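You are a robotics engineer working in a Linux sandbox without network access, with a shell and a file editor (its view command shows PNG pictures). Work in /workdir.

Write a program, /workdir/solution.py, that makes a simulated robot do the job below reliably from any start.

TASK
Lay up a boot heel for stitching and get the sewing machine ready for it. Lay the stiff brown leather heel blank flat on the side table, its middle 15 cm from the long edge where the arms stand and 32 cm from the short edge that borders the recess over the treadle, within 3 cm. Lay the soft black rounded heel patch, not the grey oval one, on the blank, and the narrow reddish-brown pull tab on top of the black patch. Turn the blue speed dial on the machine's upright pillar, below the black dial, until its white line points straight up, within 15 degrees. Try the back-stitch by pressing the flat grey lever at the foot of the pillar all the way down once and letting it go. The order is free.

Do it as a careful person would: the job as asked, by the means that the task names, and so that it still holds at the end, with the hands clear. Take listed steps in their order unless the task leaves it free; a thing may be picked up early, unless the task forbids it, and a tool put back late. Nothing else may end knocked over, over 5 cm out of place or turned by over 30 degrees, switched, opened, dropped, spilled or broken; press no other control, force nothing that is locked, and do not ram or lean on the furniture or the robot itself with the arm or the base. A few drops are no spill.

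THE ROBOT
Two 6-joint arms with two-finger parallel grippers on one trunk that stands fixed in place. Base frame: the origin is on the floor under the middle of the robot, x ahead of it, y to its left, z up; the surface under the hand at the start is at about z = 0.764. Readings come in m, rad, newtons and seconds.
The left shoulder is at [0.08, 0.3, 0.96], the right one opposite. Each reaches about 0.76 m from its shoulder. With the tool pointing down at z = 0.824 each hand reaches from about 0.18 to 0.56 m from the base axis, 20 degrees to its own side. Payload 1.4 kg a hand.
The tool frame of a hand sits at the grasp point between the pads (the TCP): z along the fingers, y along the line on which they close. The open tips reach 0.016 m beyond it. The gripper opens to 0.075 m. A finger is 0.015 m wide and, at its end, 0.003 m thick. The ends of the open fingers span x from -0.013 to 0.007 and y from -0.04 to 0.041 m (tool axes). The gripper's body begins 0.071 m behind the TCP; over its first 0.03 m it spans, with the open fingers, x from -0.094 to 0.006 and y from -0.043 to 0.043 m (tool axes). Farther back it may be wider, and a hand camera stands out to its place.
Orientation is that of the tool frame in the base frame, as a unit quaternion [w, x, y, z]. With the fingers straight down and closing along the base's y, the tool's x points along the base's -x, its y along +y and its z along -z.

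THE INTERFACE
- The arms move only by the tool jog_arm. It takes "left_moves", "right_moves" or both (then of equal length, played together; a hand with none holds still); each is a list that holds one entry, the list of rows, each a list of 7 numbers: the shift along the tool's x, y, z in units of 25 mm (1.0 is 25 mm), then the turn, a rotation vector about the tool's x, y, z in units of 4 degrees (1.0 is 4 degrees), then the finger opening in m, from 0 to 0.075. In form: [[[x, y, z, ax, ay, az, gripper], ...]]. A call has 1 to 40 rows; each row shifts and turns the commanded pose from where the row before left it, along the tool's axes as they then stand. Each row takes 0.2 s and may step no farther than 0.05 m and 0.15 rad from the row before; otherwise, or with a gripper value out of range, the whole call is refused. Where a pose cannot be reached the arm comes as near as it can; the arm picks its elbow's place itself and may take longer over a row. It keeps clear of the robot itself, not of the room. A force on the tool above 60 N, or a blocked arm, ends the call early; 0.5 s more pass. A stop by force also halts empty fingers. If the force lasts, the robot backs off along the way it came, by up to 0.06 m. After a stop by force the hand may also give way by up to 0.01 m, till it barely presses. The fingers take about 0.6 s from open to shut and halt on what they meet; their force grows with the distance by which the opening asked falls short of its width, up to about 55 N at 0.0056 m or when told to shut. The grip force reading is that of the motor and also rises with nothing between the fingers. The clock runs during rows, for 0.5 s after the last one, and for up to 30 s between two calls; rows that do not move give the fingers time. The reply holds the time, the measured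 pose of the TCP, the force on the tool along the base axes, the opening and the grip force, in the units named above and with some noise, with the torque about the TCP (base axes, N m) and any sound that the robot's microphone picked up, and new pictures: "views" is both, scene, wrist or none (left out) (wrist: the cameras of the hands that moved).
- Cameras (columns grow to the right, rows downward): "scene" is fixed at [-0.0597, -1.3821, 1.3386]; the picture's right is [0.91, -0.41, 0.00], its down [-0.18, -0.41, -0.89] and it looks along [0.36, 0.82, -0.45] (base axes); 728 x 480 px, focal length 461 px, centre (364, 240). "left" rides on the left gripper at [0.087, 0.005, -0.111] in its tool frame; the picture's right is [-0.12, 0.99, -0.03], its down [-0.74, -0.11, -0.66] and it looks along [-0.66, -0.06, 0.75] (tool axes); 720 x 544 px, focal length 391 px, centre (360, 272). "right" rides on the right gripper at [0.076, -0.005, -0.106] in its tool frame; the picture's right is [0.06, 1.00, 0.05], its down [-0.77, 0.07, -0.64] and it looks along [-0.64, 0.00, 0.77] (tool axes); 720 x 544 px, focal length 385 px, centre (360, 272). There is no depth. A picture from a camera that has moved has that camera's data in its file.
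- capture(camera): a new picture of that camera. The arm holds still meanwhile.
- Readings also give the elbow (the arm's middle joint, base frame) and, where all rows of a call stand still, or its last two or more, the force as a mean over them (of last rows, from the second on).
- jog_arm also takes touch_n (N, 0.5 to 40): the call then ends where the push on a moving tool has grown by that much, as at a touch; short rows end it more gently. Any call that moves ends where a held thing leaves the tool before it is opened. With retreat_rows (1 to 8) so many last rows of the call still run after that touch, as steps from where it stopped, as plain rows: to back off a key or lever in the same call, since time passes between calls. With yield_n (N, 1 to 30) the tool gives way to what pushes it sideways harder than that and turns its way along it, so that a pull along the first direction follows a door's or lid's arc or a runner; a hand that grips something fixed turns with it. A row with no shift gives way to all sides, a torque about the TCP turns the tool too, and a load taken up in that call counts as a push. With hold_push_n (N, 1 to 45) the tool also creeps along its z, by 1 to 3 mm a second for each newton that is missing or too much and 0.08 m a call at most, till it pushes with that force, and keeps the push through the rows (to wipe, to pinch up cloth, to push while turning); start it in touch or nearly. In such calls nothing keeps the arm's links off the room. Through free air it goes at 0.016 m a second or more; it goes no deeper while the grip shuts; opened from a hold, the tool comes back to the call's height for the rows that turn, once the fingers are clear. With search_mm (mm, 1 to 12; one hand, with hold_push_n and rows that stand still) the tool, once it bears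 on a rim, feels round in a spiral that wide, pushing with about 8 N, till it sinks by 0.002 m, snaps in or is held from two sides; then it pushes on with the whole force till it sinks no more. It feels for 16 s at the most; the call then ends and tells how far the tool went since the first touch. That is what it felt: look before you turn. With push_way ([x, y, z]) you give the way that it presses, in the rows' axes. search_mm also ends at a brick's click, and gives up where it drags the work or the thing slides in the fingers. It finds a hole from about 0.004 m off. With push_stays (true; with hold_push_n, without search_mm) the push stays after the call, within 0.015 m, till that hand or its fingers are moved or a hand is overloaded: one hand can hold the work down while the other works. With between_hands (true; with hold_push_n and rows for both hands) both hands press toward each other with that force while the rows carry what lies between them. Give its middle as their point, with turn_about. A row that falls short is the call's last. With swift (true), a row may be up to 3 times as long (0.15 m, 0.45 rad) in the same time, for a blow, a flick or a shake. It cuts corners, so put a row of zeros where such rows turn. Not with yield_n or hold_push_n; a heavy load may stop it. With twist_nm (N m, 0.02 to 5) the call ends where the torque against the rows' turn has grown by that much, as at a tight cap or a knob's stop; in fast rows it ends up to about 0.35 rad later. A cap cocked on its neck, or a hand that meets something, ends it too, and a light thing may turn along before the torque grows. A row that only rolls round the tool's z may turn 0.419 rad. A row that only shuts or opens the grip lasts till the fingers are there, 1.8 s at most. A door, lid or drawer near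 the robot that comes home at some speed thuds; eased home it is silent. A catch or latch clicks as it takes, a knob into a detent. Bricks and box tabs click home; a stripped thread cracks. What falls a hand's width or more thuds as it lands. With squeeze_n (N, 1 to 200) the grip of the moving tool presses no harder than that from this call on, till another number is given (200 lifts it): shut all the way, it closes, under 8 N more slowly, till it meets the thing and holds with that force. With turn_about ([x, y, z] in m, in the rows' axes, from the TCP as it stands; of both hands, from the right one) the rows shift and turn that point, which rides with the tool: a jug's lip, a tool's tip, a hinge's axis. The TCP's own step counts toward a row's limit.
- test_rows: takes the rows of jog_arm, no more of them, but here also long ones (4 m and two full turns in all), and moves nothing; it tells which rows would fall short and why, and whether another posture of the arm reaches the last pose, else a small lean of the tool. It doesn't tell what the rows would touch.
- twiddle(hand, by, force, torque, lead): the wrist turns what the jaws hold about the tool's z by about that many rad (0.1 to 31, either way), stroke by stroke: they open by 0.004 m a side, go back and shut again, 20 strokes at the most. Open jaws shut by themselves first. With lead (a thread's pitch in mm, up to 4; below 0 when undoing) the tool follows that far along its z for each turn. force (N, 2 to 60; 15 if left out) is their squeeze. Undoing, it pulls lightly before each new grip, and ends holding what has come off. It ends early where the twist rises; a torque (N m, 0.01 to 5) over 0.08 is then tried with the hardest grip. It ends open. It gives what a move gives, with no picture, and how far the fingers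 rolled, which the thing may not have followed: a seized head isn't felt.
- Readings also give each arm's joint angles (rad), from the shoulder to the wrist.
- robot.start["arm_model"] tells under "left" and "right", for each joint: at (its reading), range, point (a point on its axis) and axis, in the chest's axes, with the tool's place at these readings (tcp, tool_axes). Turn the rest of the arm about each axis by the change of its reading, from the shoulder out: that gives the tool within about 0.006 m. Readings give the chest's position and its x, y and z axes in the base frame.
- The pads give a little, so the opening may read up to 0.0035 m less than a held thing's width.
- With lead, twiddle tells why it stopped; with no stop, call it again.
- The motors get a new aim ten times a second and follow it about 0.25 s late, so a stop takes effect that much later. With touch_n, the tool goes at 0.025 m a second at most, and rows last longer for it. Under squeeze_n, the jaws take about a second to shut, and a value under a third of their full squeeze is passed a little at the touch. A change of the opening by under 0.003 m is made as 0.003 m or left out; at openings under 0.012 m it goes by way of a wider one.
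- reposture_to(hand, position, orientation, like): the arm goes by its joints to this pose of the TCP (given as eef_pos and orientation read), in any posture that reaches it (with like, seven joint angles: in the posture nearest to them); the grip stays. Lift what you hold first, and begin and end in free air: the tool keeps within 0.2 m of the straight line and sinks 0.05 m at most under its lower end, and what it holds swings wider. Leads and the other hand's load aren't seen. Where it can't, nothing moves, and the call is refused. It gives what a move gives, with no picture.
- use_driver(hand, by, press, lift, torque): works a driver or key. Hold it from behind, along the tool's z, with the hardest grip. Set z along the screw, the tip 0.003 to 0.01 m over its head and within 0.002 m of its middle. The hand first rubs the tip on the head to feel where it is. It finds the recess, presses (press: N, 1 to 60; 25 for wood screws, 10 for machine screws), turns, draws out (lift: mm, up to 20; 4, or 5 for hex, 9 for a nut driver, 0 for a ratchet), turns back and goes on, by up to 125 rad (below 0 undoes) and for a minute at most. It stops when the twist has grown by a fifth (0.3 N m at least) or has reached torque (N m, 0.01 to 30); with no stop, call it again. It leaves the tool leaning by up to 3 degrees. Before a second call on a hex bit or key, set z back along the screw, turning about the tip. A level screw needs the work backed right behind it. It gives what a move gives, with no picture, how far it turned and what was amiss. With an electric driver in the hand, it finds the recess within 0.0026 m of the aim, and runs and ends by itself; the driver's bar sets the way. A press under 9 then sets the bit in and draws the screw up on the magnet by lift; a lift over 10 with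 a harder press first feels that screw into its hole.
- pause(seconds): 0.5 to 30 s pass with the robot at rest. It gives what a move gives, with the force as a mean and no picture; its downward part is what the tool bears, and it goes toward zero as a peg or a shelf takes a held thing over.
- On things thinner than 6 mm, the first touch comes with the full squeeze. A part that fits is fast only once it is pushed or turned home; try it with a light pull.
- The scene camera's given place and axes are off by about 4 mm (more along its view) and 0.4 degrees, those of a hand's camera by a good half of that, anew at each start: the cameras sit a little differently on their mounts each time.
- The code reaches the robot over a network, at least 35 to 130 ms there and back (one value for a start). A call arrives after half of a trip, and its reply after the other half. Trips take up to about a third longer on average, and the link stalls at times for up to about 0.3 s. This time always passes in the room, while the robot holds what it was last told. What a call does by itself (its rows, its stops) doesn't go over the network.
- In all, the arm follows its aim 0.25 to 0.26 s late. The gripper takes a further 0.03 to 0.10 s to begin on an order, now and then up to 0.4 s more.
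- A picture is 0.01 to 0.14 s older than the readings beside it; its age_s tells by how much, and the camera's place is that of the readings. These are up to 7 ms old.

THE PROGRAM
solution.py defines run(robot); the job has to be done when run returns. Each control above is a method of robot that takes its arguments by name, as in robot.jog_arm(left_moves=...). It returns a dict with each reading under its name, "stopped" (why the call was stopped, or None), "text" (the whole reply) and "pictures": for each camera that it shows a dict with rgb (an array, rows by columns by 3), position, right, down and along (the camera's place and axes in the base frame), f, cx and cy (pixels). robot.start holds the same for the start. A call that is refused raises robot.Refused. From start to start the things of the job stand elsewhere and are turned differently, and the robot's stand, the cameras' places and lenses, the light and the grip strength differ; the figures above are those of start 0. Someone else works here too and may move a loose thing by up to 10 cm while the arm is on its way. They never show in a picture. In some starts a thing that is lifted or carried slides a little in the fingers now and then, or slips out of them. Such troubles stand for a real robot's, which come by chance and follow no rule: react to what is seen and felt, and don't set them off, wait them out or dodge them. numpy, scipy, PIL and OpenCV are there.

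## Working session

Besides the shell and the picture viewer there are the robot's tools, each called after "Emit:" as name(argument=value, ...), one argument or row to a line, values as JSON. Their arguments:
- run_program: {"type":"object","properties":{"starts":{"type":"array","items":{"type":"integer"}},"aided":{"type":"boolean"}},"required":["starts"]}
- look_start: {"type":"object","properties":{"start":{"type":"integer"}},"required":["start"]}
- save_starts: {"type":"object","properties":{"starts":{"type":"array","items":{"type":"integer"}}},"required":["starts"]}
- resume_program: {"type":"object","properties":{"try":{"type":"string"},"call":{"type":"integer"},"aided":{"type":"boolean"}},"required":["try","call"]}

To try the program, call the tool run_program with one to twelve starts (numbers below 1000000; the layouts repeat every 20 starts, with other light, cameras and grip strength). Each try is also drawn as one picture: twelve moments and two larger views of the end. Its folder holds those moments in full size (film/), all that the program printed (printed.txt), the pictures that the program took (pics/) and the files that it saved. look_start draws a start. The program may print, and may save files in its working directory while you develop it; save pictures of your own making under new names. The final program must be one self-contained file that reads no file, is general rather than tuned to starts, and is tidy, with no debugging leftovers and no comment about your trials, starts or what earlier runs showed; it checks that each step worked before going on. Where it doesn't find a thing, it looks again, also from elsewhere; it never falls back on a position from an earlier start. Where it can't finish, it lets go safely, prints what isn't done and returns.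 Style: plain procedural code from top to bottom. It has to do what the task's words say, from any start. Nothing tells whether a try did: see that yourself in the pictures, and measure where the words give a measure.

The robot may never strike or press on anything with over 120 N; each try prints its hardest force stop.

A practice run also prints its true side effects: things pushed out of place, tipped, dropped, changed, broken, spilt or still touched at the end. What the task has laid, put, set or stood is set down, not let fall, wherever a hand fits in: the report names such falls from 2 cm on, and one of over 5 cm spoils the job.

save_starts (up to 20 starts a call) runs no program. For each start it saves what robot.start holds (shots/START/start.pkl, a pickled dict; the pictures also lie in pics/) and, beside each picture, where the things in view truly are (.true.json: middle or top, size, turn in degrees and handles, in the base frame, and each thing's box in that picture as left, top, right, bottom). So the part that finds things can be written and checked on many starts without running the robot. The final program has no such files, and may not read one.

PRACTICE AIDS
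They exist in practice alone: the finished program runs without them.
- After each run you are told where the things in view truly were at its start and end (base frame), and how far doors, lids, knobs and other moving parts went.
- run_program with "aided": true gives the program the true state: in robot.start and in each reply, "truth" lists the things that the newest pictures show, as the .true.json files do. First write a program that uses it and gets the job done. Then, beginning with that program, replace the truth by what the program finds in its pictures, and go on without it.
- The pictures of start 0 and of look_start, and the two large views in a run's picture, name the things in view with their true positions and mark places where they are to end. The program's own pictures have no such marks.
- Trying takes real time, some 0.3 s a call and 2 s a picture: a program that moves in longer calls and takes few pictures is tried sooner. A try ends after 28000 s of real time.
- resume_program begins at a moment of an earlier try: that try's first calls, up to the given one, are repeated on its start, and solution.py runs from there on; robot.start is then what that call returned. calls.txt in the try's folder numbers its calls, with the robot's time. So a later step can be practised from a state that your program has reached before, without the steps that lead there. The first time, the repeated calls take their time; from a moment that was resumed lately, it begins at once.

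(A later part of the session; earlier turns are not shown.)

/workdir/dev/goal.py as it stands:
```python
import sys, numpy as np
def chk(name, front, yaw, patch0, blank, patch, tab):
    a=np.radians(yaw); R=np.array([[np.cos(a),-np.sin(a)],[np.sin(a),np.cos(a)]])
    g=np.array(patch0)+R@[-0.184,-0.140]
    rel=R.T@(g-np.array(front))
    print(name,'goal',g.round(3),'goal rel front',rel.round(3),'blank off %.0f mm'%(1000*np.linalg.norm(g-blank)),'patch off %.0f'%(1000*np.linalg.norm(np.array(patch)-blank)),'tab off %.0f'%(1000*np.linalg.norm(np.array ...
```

```bash
cd /workdir && python3 - <<'EOF' | tee -a dev/final_results.txt
exec(open('/workdir/dev/goal.py').read())
chk(508,(.261,-.613),-5,(.512,-.093),(.319,-.214),(.319,-.215),(.317,-.215))
chk(513,(.243,-.636),-6,(.501,-.119),(.316,-.243),(.315,-.243),(.311,-.244))
chk(514,(.354,-.542),1,(.549,.002),(.367,-.135),(.366,-.134),(.368,-.134))
chk(516,(.297,-.565),1,(.496,-.023),(.318,-.161),(.316,-.163),(.313,-.164))
chk(517,(.314,-.502),4,(.483,.05),(.316,-.098),(.319,-.098),(.314,-.099))
EOF
for r in runs/024*; do awk '{printf "%s", ($4=="capture"?"C":($4=="jog_arm"?".":"R"))} END{print ""}' $r/calls.txt; done; cat runs/02[34]*/printed.txt | sort | uniq -c; cmp solution.py runs/024_start517/solution.py && echo same; ls runs/024_start513/pics | grep png | tail -n +20 | tr '\n' ' '
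python3 - <<'EOF'
import cv2, numpy as np, glob
ims=[]
for r in sorted(glob.glob('/workdir/runs/02[34]_*')):
    im=cv2.resize(cv2.imread(sorted(glob.glob(r+'/pics/*.png'))[-1])[60:440,190:530],(238,266))
    cv2.putText(im,r[-3:],(5,20),0,0.7,(0,0,255),2); ims.append(im)
cv2.imwrite('/tmp/m.png',np.vstack([np.hstack(ims[:5]),np.hstack(ims[5:])]))
EOF
```

```text
508 goal [ 0.316 -0.216] goal rel front [0.021 0.4  ] blank off 3 mm patch off 1 tab off 2
513 goal [ 0.303 -0.239] goal rel front [0.019 0.401] blank off 13 mm patch off 1 tab off 4
514 goal [ 0.367 -0.141] goal rel front [0.02  0.401] blank off 6 mm patch off 1 tab off 2
516 goal [ 0.314 -0.166] goal rel front [0.024 0.398] blank off 6 mm patch off 3 tab off 3
517 goal [ 0.309 -0.102] goal rel front [0.023 0.399] blank off 8 mm patch off 3 tab off 5
..C.C.C.C.C.C.C.C.C..C.C.C.C.C.C.C.......C.C..................C...........C.C............C.C......C.........C.C......C.......C.
..C.C.C.C.C.C.C.C.C.C.C.C.C.C.C.C.C.C..C.C.C.C.C.C.C.......C.C......................C...........C.C......C.........C.C.......C.......C.
..C.C.C.C.C.C.C.C.C..C.C.C.C.C.C.C.......C.C........................C.C.C...........C.C.......C.........C.C......C.......C.
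..C.C.C.C.C.C.C.C.C..C.C.C.C.C.C.C.......C.C..........................C.C.C...........C.C.......C.........C.C......C.......C.
..C.C.C.C.C.C.C.C.C..C.C.C.C.C.C.C.......C.C..............................C..C..C............C..C......C..........C.C......C.......C.
     10 All done.
same
042_right.png 044_right.png 048_left.png 051_left.png 053_left.png 056_left.png 058_left.png 061_left.png 063_left.png 074_left.png 076_left.png 106_right.png 120_right.png 122_right.png 131_right.png 143_right.png 146_right.png 155_right.png 164_right.png 
```

View /tmp/m.png

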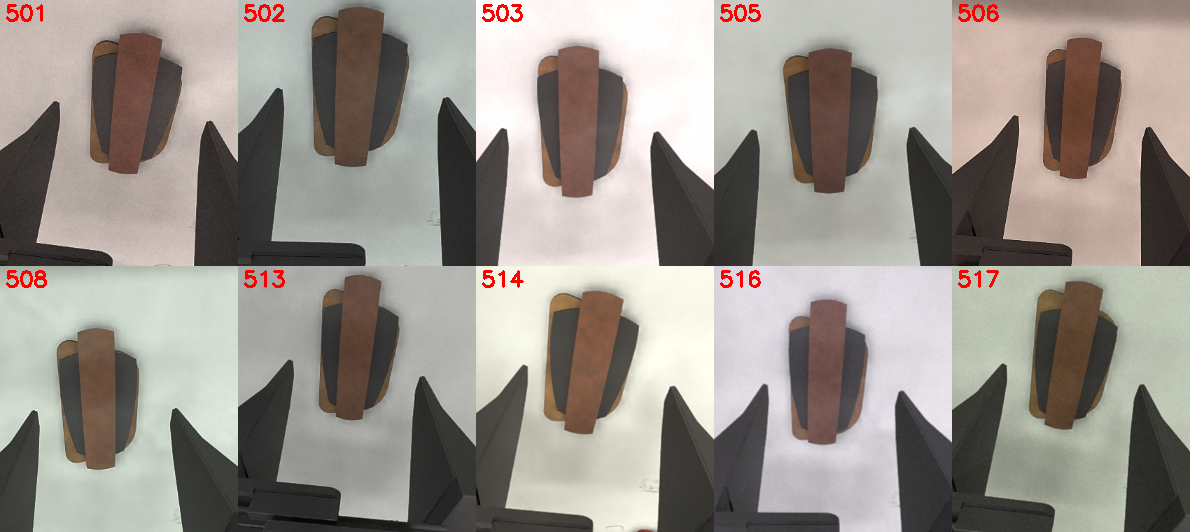

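```bash
cd /workdir && ls runs/024_start508/pics | grep png | tail -n +19 | tr '\n' ' '; sed -n 58,92p runs/024_start508/calls.txt | tr '\n' ';'; python3 - <<'EOF'
import cv2, numpy as np, glob
fs=sorted(glob.glob('/workdir/runs/024_start508/pics/*.png'))[20:26]
ims=[]
for f in fs:
    im=cv2.resize(cv2.imread(f),(400,302)); cv2.putText(im,f.split('/')[-1],(5,20),0,0.6,(0,0,255),2); ims.append(im)
cv2.imwrite('/tmp/m.png',np.vstack([np.hstack(ims[:3]),np.hstack(ims[3:])]))
EOF
```

```text
041_left.png 051_left.png 054_left.png 079_right.png 094_right.png 096_right.png 111_right.png 114_right.png 122_right.png 134_right.png 137_right.png 145_right.png 154_right.png 58 102.6 s jog_arm;59 104.2 s jog_arm;60 106.3 s jog_arm;61 109.5 s jog_arm;62 115.7 s jog_arm;63 115.8 s capture;64 117.8 s jog_arm;65 120.0 s jog_arm;66 121.1 s jog_arm;67 123.3 s jog_arm;68 125.4 s jog_arm;69 130.5 s jog_arm;70 132.5 s jog_arm;71 133.8 s jog_arm;72 135.9 s jog_arm;73 137.1 s jog_arm;74 138.6 s jog_arm;75 138.7 s capture;76 142.7 s jog_arm;77 142.7 s capture;78 144.5 s jog_arm;79 146.7 s jog_arm;80 147.9 s jog_arm;81 149.0 s jog_arm;82 151.0 s jog_arm;83 153.0 s jog_arm;84 156.2 s jog_arm;85 158.1 s jog_arm;86 159.3 s jog_arm;87 161.3 s jog_arm;88 162.4 s jog_arm;89 164.0 s jog_arm;90 164.0 s capture;91 168.5 s jog_arm;92 168.5 s capture;
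```

View /tmp/m.png

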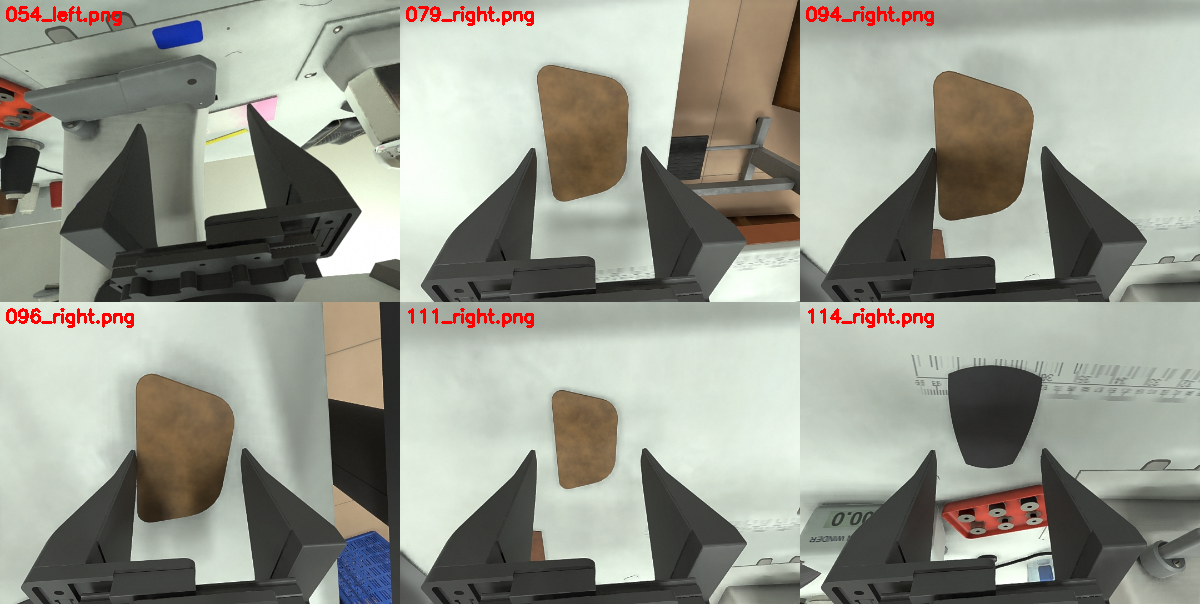

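```bash
cd /workdir
cat > solution.py <<'EOF'
import numpy as np
def run(robot):
    def tell(tag, r):
        t = [t for t in robot.capture(camera='right')['truth'] if 'blank' in t['name']]
        print(tag, r['right_eef_pos'], r['right_force'], 'gap', r['right_finger_gap'], r['right_grip_force'], [(x['centre'], x.get('yaw'), x.get('tilt')) for x in t], r['stopped'])
    def jog(tag, rows):
        tell(tag, robot.jog_arm(right_moves=[rows]))
    tell('start', robot.start)
    jog('open', [[0]*6+[0.075]]*3)
    jog('lift', [[0,0,-0.2,0,0,0,0.075]]*6)
    jog('wait', [[0]*6+[0.075]]*15)
    jog('down', [[0,0,0.2,0,0,0,0.075]]*6)
    jog('press', [[0,0,0.2,0,0,0,0.075]]*3)
    jog('lift', [[0,0,-0.2,0,0,0,0.075]]*9)
    jog('down', [[0,0,0.2,0,0,0,0.075]]*7)
EOF
python3 - <<'EOF'
import cv2
im=cv2.imread('/workdir/runs/024_start508/pics/094_right.png')[100:420,150:550]
cv2.imwrite('/tmp/m.png',cv2.resize(im,None,fx=2,fy=2))
EOF
```

```text
(no output)
```

View /tmp/m.png

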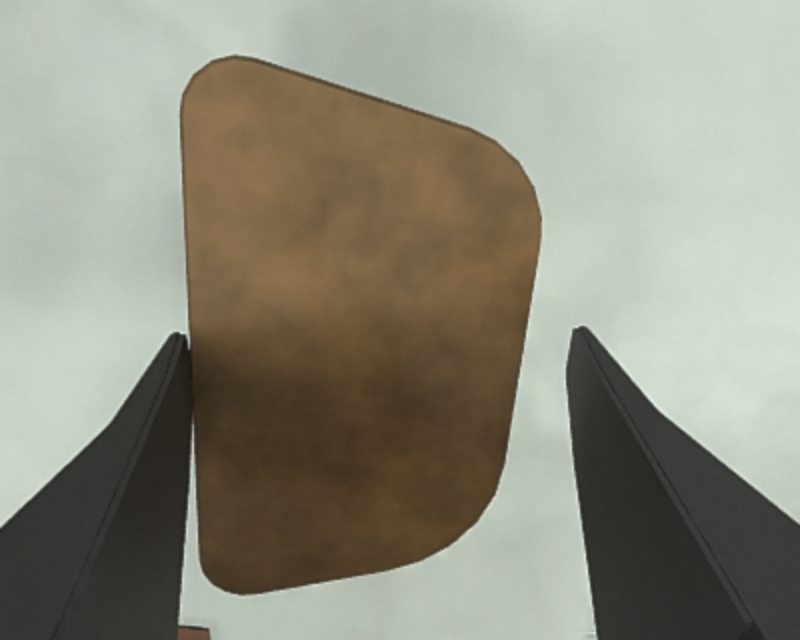

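Emit:
resume_program(
  try="024_start508",
  call=70,
  aided=true,
)

```text
start 508: the program ran to its end; ended at 147 s after 15 calls; force stops 0; side effects: heel counter is still touched; picture: runs/025_start508/film.png
truly, at the start (base frame, m): speed dial middle [0.628, 0.073, 0.929], turned to 55.0 degrees (shut -60.0, open 60.0); reverse lever middle [0.599, 0.132, 0.831], turned to -0.0 degrees (shut 0.0, open 14.0); flat heel counter blank middle [0.309, 0.034, 0.756], turned -5.0 degrees; front of the side table top [0.261, -0.613, 0.754], turned -95.0 degrees; black heel patch middle [0.512, -0.093, 0.755], its own corners [[0.471, -0.059, 0.755], [0.466, -0.119, 0.755], [0.553, -0.118, 0.755], [0.557, -0.075, 0.755]], 100% lying open; brown pull tab middle [0.504, -0.303, 0.755], its own corners [[0.443, -0.284, 0.755], [0.44, -0.311, 0.755], [0.565, -0.322, 0.755], [0.567, -0.295, 0.755]], 100% lying open; winder spindle middle [0.649, -0.25, 0.816], turned to 0.0 degrees (shut 0.0, open 360.0); grey toe patch middle [0.247, -0.492, 0.755], its own corners [[0.204, -0.458, 0.755], [0.204, -0.525, 0.755], [0.289, -0.514, 0.755], [0.289, -0.469, 0.755]], 100% lying open; green winder key middle [0.642, -0.189, 0.813], slid to -0.0 (shut 0.0, open 0.002); boot buckle middle [0.627, -0.495, 0.816], turned -59.0 degrees; red bobbin middle [0.64, -0.127, 0.763], turned -76.0 degrees; hook cover middle [0.702, 0.42, 0.919], turned to -0.0 degrees (shut 0.0, open 120.0); stitch length dial middle [0.63, 0.103, 1.014], turned to 0.0 degrees (shut -60.0, open 60.0); grey bobbin middle [0.631, -0.09, 0.763], turned -76.0 degrees; roller foot middle [0.696, 0.474, 0.95], turned to -0.0 degrees (shut 0.0, open 360.0); boot buckle middle [0.71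, -0.453, 0.82], turned -75.0 degrees
truly, at the end (base frame, m): speed dial middle [0.628, 0.073, 0.929], turned to -0.9 degrees (shut -60.0, open 60.0); reverse lever middle [0.599, 0.132, 0.831], turned to -0.0 degrees (shut 0.0, open 14.0); flat heel counter blank middle [0.325, -0.219, 0.756], turned -9.0 degrees; front of the side table top [0.261, -0.613, 0.754], turned -95.0 degrees; black heel patch middle [0.512, -0.093, 0.755], its own corners [[0.471, -0.059, 0.755], [0.466, -0.119, 0.755], [0.553, -0.118, 0.755], [0.557, -0.075, 0.755]], 100% lying open; brown pull tab middle [0.504, -0.303, 0.755], its own corners [[0.443, -0.284, 0.755], [0.44, -0.311, 0.755], [0.565, -0.322, 0.755], [0.567, -0.295, 0.755]], 100% lying open; grey toe patch middle [0.247, -0.492, 0.755], its own corners [[0.204, -0.458, 0.755], [0.204, -0.525, 0.755], [0.289, -0.514, 0.755], [0.289, -0.469, 0.755]], 100% lying open; red bobbin middle [0.64, -0.127, 0.763], turned -76.0 degrees; grey bobbin middle [0.631, -0.09, 0.763], turned -76.0 degrees; black bobbin middle [0.621, -0.054, 0.763], turned -76.0 degrees; red bobbin dish middle [0.651, -0.085, 0.761], turned -76.0 degrees; roller foot middle [0.696, 0.474, 0.95], turned to -0.0 degrees (shut 0.0, open 360.0); white bobbin middle [0.681, -0.117, 0.763], turned -76.0 degrees; hook cover middle [0.702, 0.42, 0.919], turned to -0.0 degrees (shut 0.0, open 120.0); boot buckle middle [0.617, 0.609, 0.805], turned -61.0 degrees; empty bobbin middle [0.672, -0.08, 0.763], turned -76.0 degrees
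truly, parts that move: speed dial turns from -60 (shut) to 60 (open) degrees: 55 at the start, -0.9 to 55 on the way, -0.9 at the end; reverse lever turns from 0 (shut) to 14 (open) degrees: -0 at the start, -0 to 14 on the way, -0 at the end; winder spindle turns from 0 (shut) to 360 (open) degrees: 0 at the start, 0 to 0 on the way, 0 at the end; green winder key slides from 0 (shut) to 2 (open) mm: -0 at the start, -0 to -0 on the way, -0 at the end; hook cover turns from 0 (shut) to 120 (open) degrees: -0 at the start, -0 to -0 on the way, -0 at the end; stitch length dial turns from -60 (shut) to 60 (open) degrees: 0 at the start, 0 to 0 on the way, 0 at the end; roller foot turns from 0 (shut) to 360 (open) degrees: -0 at the start, -0 to -0 on the way, -0 at the end; handwheel turns from 0 (shut) to 360 (open) degrees: 0 at the start, 0 to 0 on the way, 0 at the end
start [0.3197, -0.2127, 0.7738] [-1.0, 0.0, 0.7] gap 0.0642 16.7 [([0.32, -0.214, 0.759], -4.0, 1)] None
open [0.3206, -0.2124, 0.7734] [-0.1, 0.3, 1.8] gap 0.075 0.0 [([0.322, -0.219, 0.76], -7.0, 3)] None
lift [0.3185, -0.2141, 0.7958] [2.0, 1.0, -3.0] gap 0.075 0.1 [([0.32, -0.22, 0.781], -7.0, 3)] None
wait [0.3185, -0.2141, 0.7957] [1.2, 0.9, -2.2] gap 0.075 0.0 [([0.32, -0.22, 0.78], -8.0, 2)] None
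down [0.321, -0.2123, 0.7743] [-0.6, -0.8, 1.7] gap 0.075 0.1 [([0.324, -0.219, 0.759], -8.0, 1)] None
press [0.3213, -0.2119, 0.7703] [0.1, 1.0, 9.5] gap 0.075 0.1 [([0.323, -0.219, 0.756], -8.0, 0)] None
lift [0.3194, -0.2142, 0.7952] [0.4, 0.8, -2.7] gap 0.075 0.0 [([0.322, -0.22, 0.779], -9.0, 2)] None
down [0.321, -0.2121, 0.7709] [0.4, 0.5, 2.7] gap 0.075 0.0 [([0.325, -0.219, 0.756], -9.0, 0)] None
```

```bash
cd /workdir && cp solution.py dev/stick1.py && cp dev/solution_023.py solution.py
```

```text
(no output)
```

```bash
cd /workdir && cat src/30_job.py
```

```text
# ---------------------------------------------------------------- getting one's bearings

def get_bearings(right, left):
    """Calibrate both arms; return the table's frame and where the pieces lie."""
    park(left)
    views = []
    for shift in VIEW_SHIFTS:
        views += survey(right, TABLE_VIEWS, shift)
        find_fingers(right, views)
        table = {"height": calibrate(right, views, TABLE_HEIGHT)}
        if table["height"] is not None:
            fit, corner, yaw = search(views, table, "white", TABLE_EDGES, range(-15, 16), (0.19, 0.14), (0.14, 0.2))
            say('corner %.2f' % fit, corner, np.degrees(yaw), 'goal', corner + spin(GOAL, yaw))  #DBG
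            if fit > 0.4:
                break
    else:
        raise Trouble("the side table's edges were not found")
    table.update(corner=np.r_[corner, table["height"]], yaw=yaw)
    spots = {}
    for name in reversed(PIECES):
        spots[name] = locate(views, table, spots, name) or hunt(right, table, spots, name)
    park(right)
    left_views = list(survey(left, PIECE_VIEWS + PILLAR_VIEWS[-1:], table["corner"], yaw))
    find_fingers(left, left_views)
    say('mount', right['mount shift'] * 1000, left['mount shift'] * 1000)  #DBG
    if calibrate(left, views + left_views, table["height"]) is None:
        set_zero_errors(left, np.zeros(6))
    return table, spots


def hunt(arm, table, spots, name):
    """Look for a piece all over the side table."""
    for shift in VIEW_SHIFTS[::-1]:
        spot = locate(list(survey(arm, TABLE_VIEWS, shift)), table, spots, name)
        if spot:
            return spot
    raise Trouble(f"the {name} is nowhere to be seen")


# ---------------------------------------------------------------- the machine

def sight_dial(arm, table):
    for view in survey(arm, PILLAR_VIEWS, table["corner"], table["yaw"]):
        seen = find_dial(view, table)
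        if seen:
            return seen
    raise Trouble("the speed dial was not found")


def set_dial(arm, table):
    """Turn the speed dial stroke by stroke until a picture shows its line pointing up."""
    inward, level_hand = turn(UP * table["yaw"])[:, 0], aim(table["yaw"], 1.45)
    face, angle = sight_dial(arm, table)
    for stroke in range(6):
        roll = np.clip(angle / 2, -0.55, 0.55) if stroke == 0 else 0.0
        axes = turn(inward * roll) @ level_hand
        move(arm, face - 0.05 * inward, axes, 0.015)
        seen = find_dial(look(arm), table)
        face, angle = seen or sight_dial(arm, table)
        tell('speed')  #DBG
        if abs(angle) < np.radians(5 + stroke):
            table["dial"] = face
            return
        if not seen:
            continue
        hold = face + 0.009 * inward
        arm["opening"] = 0.05
        move(arm, hold - axes[:, 2] * FINGERTIP[2], axes, 0.006)
        if 0.018 < fingers(arm, 0.0) < 0.034:
            show('grip', arm)  #DBG
            axes = turn(inward * np.clip(roll - 1.05 * angle, -0.6, 0.6)) @ level_hand
            move(arm, hold - axes[:, 2] * FINGERTIP[2], axes, 0.007)
        fingers(arm, 0.05)
        move(arm, face - 0.04 * inward, axes, 0.01)
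        fingers(arm, WIDE)
    raise Trouble("the speed dial's line does not come to point up")


def press_home(arm, touch, axes, way):
    """Press down from a touch, harder and harder. Tells whether the lever came "home", fell "short" or was "missed"."""
    travels, enough, deep = [], np.inf, 0.8 * LEVER_TRAVEL
    for push in LEVER_PUSHES:
        sounds = arm["sounds"]
        try:
            sink(arm, touch[:2], axes, push * way, touch[2] - LEVER_TRAVEL - 0.014 - 0.0006 * push)
        except Trouble:
            return "home" if arm["stopped"] and max(travels + [touch[2] - tool(arm)[0][2]]) > deep else "missed"
        travels.append(touch[2] - tool(arm)[0][2])
        say('lever push', push, 'travel %.1f' % (travels[-1] * 1000), (tool(arm)[0] - touch)[:2] * 1000, arm['reply']['left_force'])  #DBG
        if travels[-1] > deep:
            # The lever's spring gives way to 10 N more; its stop does not, and is often heard as well.
            give = travels[-1] - np.interp(push - 10, LEVER_PUSHES[:len(travels)], travels, left=0.0)
            if give < 0.007 or push >= enough:
                return "home"
            if arm["sounds"] > sounds:
                enough = push + 3
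        if np.linalg.norm(chain(arm, arm["command"])[0] - chain(arm, arm["joints"])[0]) > MOST_LEAD:
            break
    if enough < np.inf:
        return "home"
    return "short" if travels[-1] > deep else "missed"


def try_lever(arm, table):
    """Press the back-stitch lever's free end down to its stop with shut fingers, once, and let it come up again."""
    frame = turn(UP * table["yaw"])
    face = table["dial"] if "dial" in table else sight_dial(arm, table)[0]
    around = face + frame @ LEVER_FROM_DIAL
    for lean in (0.53, 0.59, 0.65, 0.72):  # as upright as the reach and the machine's pillar allow
        axes = aim(table["yaw"], lean)
        if fits(arm, around + 0.06 * UP, axes):
            break
    for shift in ([-0.025, 0.0, 0.06], [-0.05, -0.03, 0.07], [-0.05, 0.02, 0.07]):
        if table.get("lever") in ("home", "short"):
            break
        move(arm, around + frame @ shift, axes)
        mark = find_lever(look(arm), around)
        if mark is None:
            continue
        touch = np.r_[(mark - axes[:, 2] * FINGERTIP[2])[:2], mark[2] + TIP_DROP]
        fingers(arm, 0.0)
        move(arm, touch + 0.012 * UP, axes, 0.01)
        move(arm, touch - 0.004 * UP, axes, 0.005)
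        table["lever"] = press_home(arm, touch, axes, frame @ LEVER_WAY)
        say('!! lever', table["lever"], lean)  #DBG
        move(arm, touch + 0.04 * UP, axes, 0.008)
        fingers(arm, WIDE)
        resync(arm)
    move(arm, around + frame @ [-0.13, -0.05, 0.1], axes)
    if table.get("lever") != "home":
        raise Trouble("the back-stitch lever could not be pressed all the way down")


# ---------------------------------------------------------------- laying up the heel

def leans(xy):
    """Leans of the tool, the best for this spot first: tips in near the arms, tips out far from them."""
    best = np.clip(3 * (xy[0] - 0.36), -0.45, 0.4)
    return sorted(np.radians(range(-27, 37, 3)), key=lambda lean: abs(lean - best))


def look_down(arm, table, xy, distance):
    """A picture of a spot on the table from about this far, or None if that is out of reach."""
    for behind in (0.035, 0.015, -0.01):  # the camera looks back between the fingers
        for yaw in table["yaw"] + np.radians([0, 30, -30, 60, 90]):
            for lean in leans(xy):
                axes = aim(yaw, lean)
                place = np.r_[xy, table["height"]] + axes @ [behind, 0, -distance]
                if fits(arm, place, axes):
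                    move(arm, place, axes)
                    return look(arm)
    return None


def update_spots(arm, table, spots, xy):
    """Look at a spot and find anew, from the top down, each piece that was last known to be near it."""
    for spot in spots.values():
        spot["stale"] = np.linalg.norm(spot["xy"] - xy) < 0.07
    missing = [name for name in reversed(spots) if spots[name]["stale"]]
    for shift, distance in (([0, 0], 0.09), ([-0.03, 0.04], 0.16), ([0.04, -0.04], 0.16)):
        view = look_down(arm, table, xy + shift, distance) if missing else None
        for name in missing if view else []:
            spots[name] = locate([view], table, spots, name, xy, 0.14) or spots[name]
        missing = [name for name in missing if spots[name]["stale"]]
    for name in missing:
        spots[name] = hunt(arm, table, spots, name)


def lies_on(spot, base, slack):
    """Whether a piece lies squarely on the middle of another."""
    along, across = abs(spin(spot["xy"] - base["xy"], -base["yaw"]))
    return along < 0.018 * slack and across < 0.013 * slack and abs(half_turn(spot["yaw"] - base["yaw"])) < 0.6 * slack


def crowds(name, spot, other, other_spot):
    """Whether two pieces at these spots overlap or leave no room for a finger between them."""
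    boxes = [((1000 * place["xy"]).tolist(), (np.ptp(PIECES[piece]["outline"], axis=0) + [-6.0, 9.0]).tolist(),
              float(np.degrees(place["yaw"]))) for piece, place in ((name, spot), (other, other_spot))]
    return cv2.rotatedRectangleIntersection(*boxes)[0] != cv2.INTERSECT_NONE


def free_spots(table, spots, name):
    """Spots on the clear middle of the side table where a piece can be put down, the nearest first."""
    places = [{"xy": table["corner"][:2] + spin((x, y), table["yaw"]), "yaw": table["yaw"]}
              for x in (0.16, 0.22, 0.28) for y in (-0.1, -0.16, -0.22, -0.32, -0.42)]
    places = [place for place in places if np.linalg.norm(place["xy"] - spots[name]["xy"]) > 0.05
              and not any(crowds(name, place, other, spots[other]) for other in PIECES if other != name)]
    return sorted(places, key=lambda place: np.linalg.norm(place["xy"] - spots[name]["xy"]))


def choose_hand(arms, table, source, target):
    """An arm and a lean with which a piece can be both taken and laid, or None."""
    for arm in arms:
        for lean in leans(source["xy"]):
            if all(fits(arm, np.r_[spot["xy"], table["height"] + height], aim(spot["yaw"], lean))
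                   for height in (0.02, 0.045) for spot in (source, target)):
                return arm, lean
    return None


def covers(spots, name, other):
    """Whether a piece may lie over another. The spots are kept in the order in which the pieces were last moved."""
    return list(spots).index(name) > list(spots).index(other) and crowds(name, spots[name], other, spots[other])


def next_move(table, spots, slack):
    """The piece to move next, where to, and the piece that it is to lie on there; None once the stack is right."""
    blank, patch, tab = (spots[name] for name in PIECES)
    goal = {"xy": table["corner"][:2] + spin(GOAL, table["yaw"]), "yaw": table["yaw"]}
    patch_done = lies_on(patch, blank, slack)
    tab_done = patch_done and lies_on(tab, patch, slack)
    loose = [name for name, done in ((PATCH, patch_done), (TAB, tab_done)) if not done]
    in_the_way = any(covers(spots, name, BLANK) or crowds(name, spots[name], BLANK, goal) for name in loose)
    if np.linalg.norm(blank["xy"] - goal["xy"]) > (0.02 if patch_done else 0.012 * slack) and not in_the_way:
        return BLANK, goal, None
    if not patch_done and (covers(spots, TAB, PATCH) or covers(spots, TAB, BLANK)):
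        return TAB, free_spots(table, spots, TAB)[0], None
    if not patch_done:
        return PATCH, blank, BLANK
    if not tab_done:
        return TAB, patch, PATCH
    return None


def clearance(spots, name, points):
    """How far the nearest of these points is from the other pieces; below 0 over one of them."""
    return min(-cv2.pointPolygonTest(np.float32(spots[other]["outline"]), point.tolist(), True)
               for other in spots if other != name for point in np.atleast_2d(points))


def slide_off(arm, table, spots, name):
    """If pinching a soft piece would catch another one, draw it clear by a fingertip. Returns whether it did so."""
    piece, spot = PIECES[name], spots[name]
    pinch = spot["xy"] + spin(np.linspace([0, -0.5], [0, 0.5], 7) * piece["opening"], spot["yaw"])
    if name == BLANK or clearance(spots, name, pinch) > 0.003:
        return False
    ways = np.array([spin([1.0, 0.0], angle) for angle in np.radians(range(0, 360, 15))])
    rim = spin(ways * (np.ptp(piece["outline"], axis=0) / 2000 - 0.013), spot["yaw"])
    press = max(spot["xy"] + rim, key=lambda point: clearance(spots, name, point))
    ways = ways[ways @ (press - spot["xy"]) > 0.3 * np.linalg.norm(press - spot["xy"])]
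    for shift in np.vstack([ways * length for length in np.arange(0.03, 0.13, 0.01)]):
        if clearance(spots, name, pinch + shift) > 0.025 and on_table(table, spot["outline"] + shift).all():
            hand = choose_hand([arm], table, *({"xy": xy, "yaw": table["yaw"]} for xy in (press, press + shift)))
            if hand:
                break
    else:
        return False
    say('!! SLIDE', name, 'clear %.0f' % (1000 * clearance(spots, name, press)), (press - spot['xy']) * 1000 // 1, shift * 1000 // 1)  #DBG
    axes, touch = aim(table["yaw"], hand[1]), table["height"] + TIP_DROP + 0.002
    move(arm, np.r_[press, touch + 0.03], axes, 0.02)
    fingers(arm, 0.0)
    level = touch_down(arm, press, axes, touch)
    follow(arm, straight(arm, np.r_[press + shift, level - 0.002], axes, 0.005) or [arm["joints"]], -2 * UP)
    show('!! slid', arm, np.r_[press + shift, level])  #DBG
    move(arm, tool(arm)[0] + 0.03 * UP, axes, 0.005)
    fingers(arm, WIDE)
    return True


def touch_down(arm, xy, axes, touch):
    """Set the fingertips down on what is expected at the TCP level `touch`; returns the level that they find."""
    move(arm, np.r_[xy, touch + 0.012], axes, 0.005)
    move(arm, np.r_[xy, touch - 0.003], axes, 0.003)
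    sink(arm, xy, axes, -4 * UP, touch - 0.015)
    return tool(arm)[0][2]


def take(arm, table, spots, name, lean):
    """Grip a piece by its long edges. Returns the TCP's level there, or None if the piece is not where it was."""
    piece, before = PIECES[name], spots[name]
    move(arm, np.r_[before["xy"], table["height"] + 0.043], aim(before["yaw"], lean), 0.02)
    spot = locate([look(arm)], table, spots, name, before["xy"], 0.02, 0.43)
    if spot is None or not lies_on(spot, before, 1):
        return None
    spots[name], axes = spot, aim(spot["yaw"], lean)
    touch = max(spot["level"] - 0.003, table["height"]) + TIP_DROP
    arm["opening"] = piece["opening"]
    level = touch_down(arm, spot["xy"], axes, touch)
    say('touch %.1f vs seen, %.1f vs table' % (1000 * (level - touch), 1000 * (level - table['height'] - TIP_DROP)))  #DBG
    fingers(arm, piece["grip"])
    show('grip', arm, np.r_[spot["xy"], level], axes)  #DBG
    check_hold(arm, name)
    return level


def check_hold(arm, name):
    least, most = PIECES[name]["held"]
    if not least < gap(arm) < most:
        raise Trouble(f"the {name} is not in the fingers")


def lay(arm, table, name, target, base, lean, level):
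    """Carry the held piece low over the table and set it down, on the base piece if there is one."""
    piece = PIECES[name]
    origin, origin_axes = tool(arm)
    xy, axes, height = target["xy"], aim(target["yaw"], lean), piece["lay"]
    move(arm, np.r_[origin[:2], level + piece["lift"]], origin_axes, 0.005)
    check_hold(arm, name)
    move(arm, np.r_[xy, level + piece["lift"]], axes, 0.014)
    check_hold(arm, name)
    if base:
        seen = locate([look(arm)], table, {}, base, xy, 0.014, 0.3)
        if seen:
            xy = (xy + seen["xy"]) / 2
        else:
            print(f"The {base} is no longer there; putting the {name} back.")
            xy, axes, height = origin[:2], origin_axes, 0.004
            move(arm, np.r_[xy, level + piece["lift"]], axes, 0.014)
    move(arm, np.r_[xy, level + height], axes, 0.004)
    for opening in np.arange(gap(arm) + 0.014, piece["opening"] - 0.006, 0.014):
        fingers(arm, opening)
    fingers(arm, piece["opening"])
    move(arm, np.r_[xy, level + 0.028], axes, 0.008)
    fingers(arm, WIDE)


def plan_carry(right, left, table, spots, name, target):
    """The arm and lean for a piece, and where to lay it: at its target, or at a stop on the way if that is too far."""
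    for stop in [target] + free_spots(table, spots, name):
        hand = choose_hand((right, left), table, spots[name], stop)
        if hand and (stop is target or choose_hand([right], table, stop, target)):
            return *hand, stop
    raise Trouble(f"the {name} is out of reach")


def lay_up_heel(right, left, table, spots):
    """Move one piece at a time, looking at the outcome of each move, until the stack lies at the goal."""
    for count in range(20):
        job = next_move(table, spots, 1.0 if count < 10 else 1.4)
        if job is None:
            return
        name, target, base = job
        arm, lean, stop = plan_carry(right, left, table, spots, name, target)
        if stop is not target:
            target, base = stop, None
        say('==', count, name, '->', target['xy'], base, arm['name'], 'lean %.0f' % np.degrees(lean))  #DBG
        if arm is left:
            park(right)
        try:
            if not slide_off(arm, table, spots, name):
                level = take(arm, table, spots, name, lean)
                if level is not None:
                    lay(arm, table, name, target, base, lean, level)
        except Trouble as trouble:
            print(f"Trying again: {trouble}.")
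            say('TROUBLE', trouble)  #DBG
            xy = tool(arm)[0][:2]
            back_off(arm)
        else:
            xy = tool(arm)[0][:2]
        park(left)
        moved = [each for each in PIECES if each == name or name == BLANK and lies_on(spots[each], spots[BLANK], 3)]
        for each in moved:
            spots[each] = dict(spots.pop(each), xy=xy)
        update_spots(right, table, spots, xy)
        if base and np.linalg.norm(spots[base]["xy"] - xy) >= 0.07:
            update_spots(right, table, spots, spots[base]["xy"])
    raise Trouble("the pieces do not stay where they are laid")


# ---------------------------------------------------------------- the job

def attempt(step, arms, tries, *arguments):
    """Carry out a step; after trouble, let go, back off and try again. Returns success and the step's result."""
    troubles = (Trouble, ValueError, arms[0]["robot"].Refused)
    for _ in range(tries):
        try:
            return True, step(*arms, *arguments)
        except troubles as trouble:
            print(f"Trouble: {trouble}.")
            say('TROUBLE', trouble)  #DBG
        for arm in arms:
            try:
                back_off(arm)
            except troubles as trouble:
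                print(f"Trouble in backing off: {trouble}.")
    return False, None


def run(robot):
    note(None, robot.start, 'start')  #DBG
    right, left = make_arm(robot, "right"), make_arm(robot, "left")
    right["other"], left["other"] = left, right
    done = dict.fromkeys(["setting the speed dial", "trying the back-stitch", "laying up the heel"], False)
    found, bearings = attempt(get_bearings, [right, left], 2)
    if found:
        table, spots = bearings
        done["setting the speed dial"] = attempt(set_dial, [left], 2, table)[0]
        done["trying the back-stitch"] = attempt(try_lever, [left], 2, table)[0]
        attempt(park, [left], 2)
        done["laying up the heel"] = attempt(lay_up_heel, [right, left], 2, table, spots)[0]
    for arm in (left, right):
        attempt(park, [arm], 2)
    undone = [step for step in done if not done[step]]
    print("Not done: " + ", ".join(undone) + "." if undone else "All done.")
```

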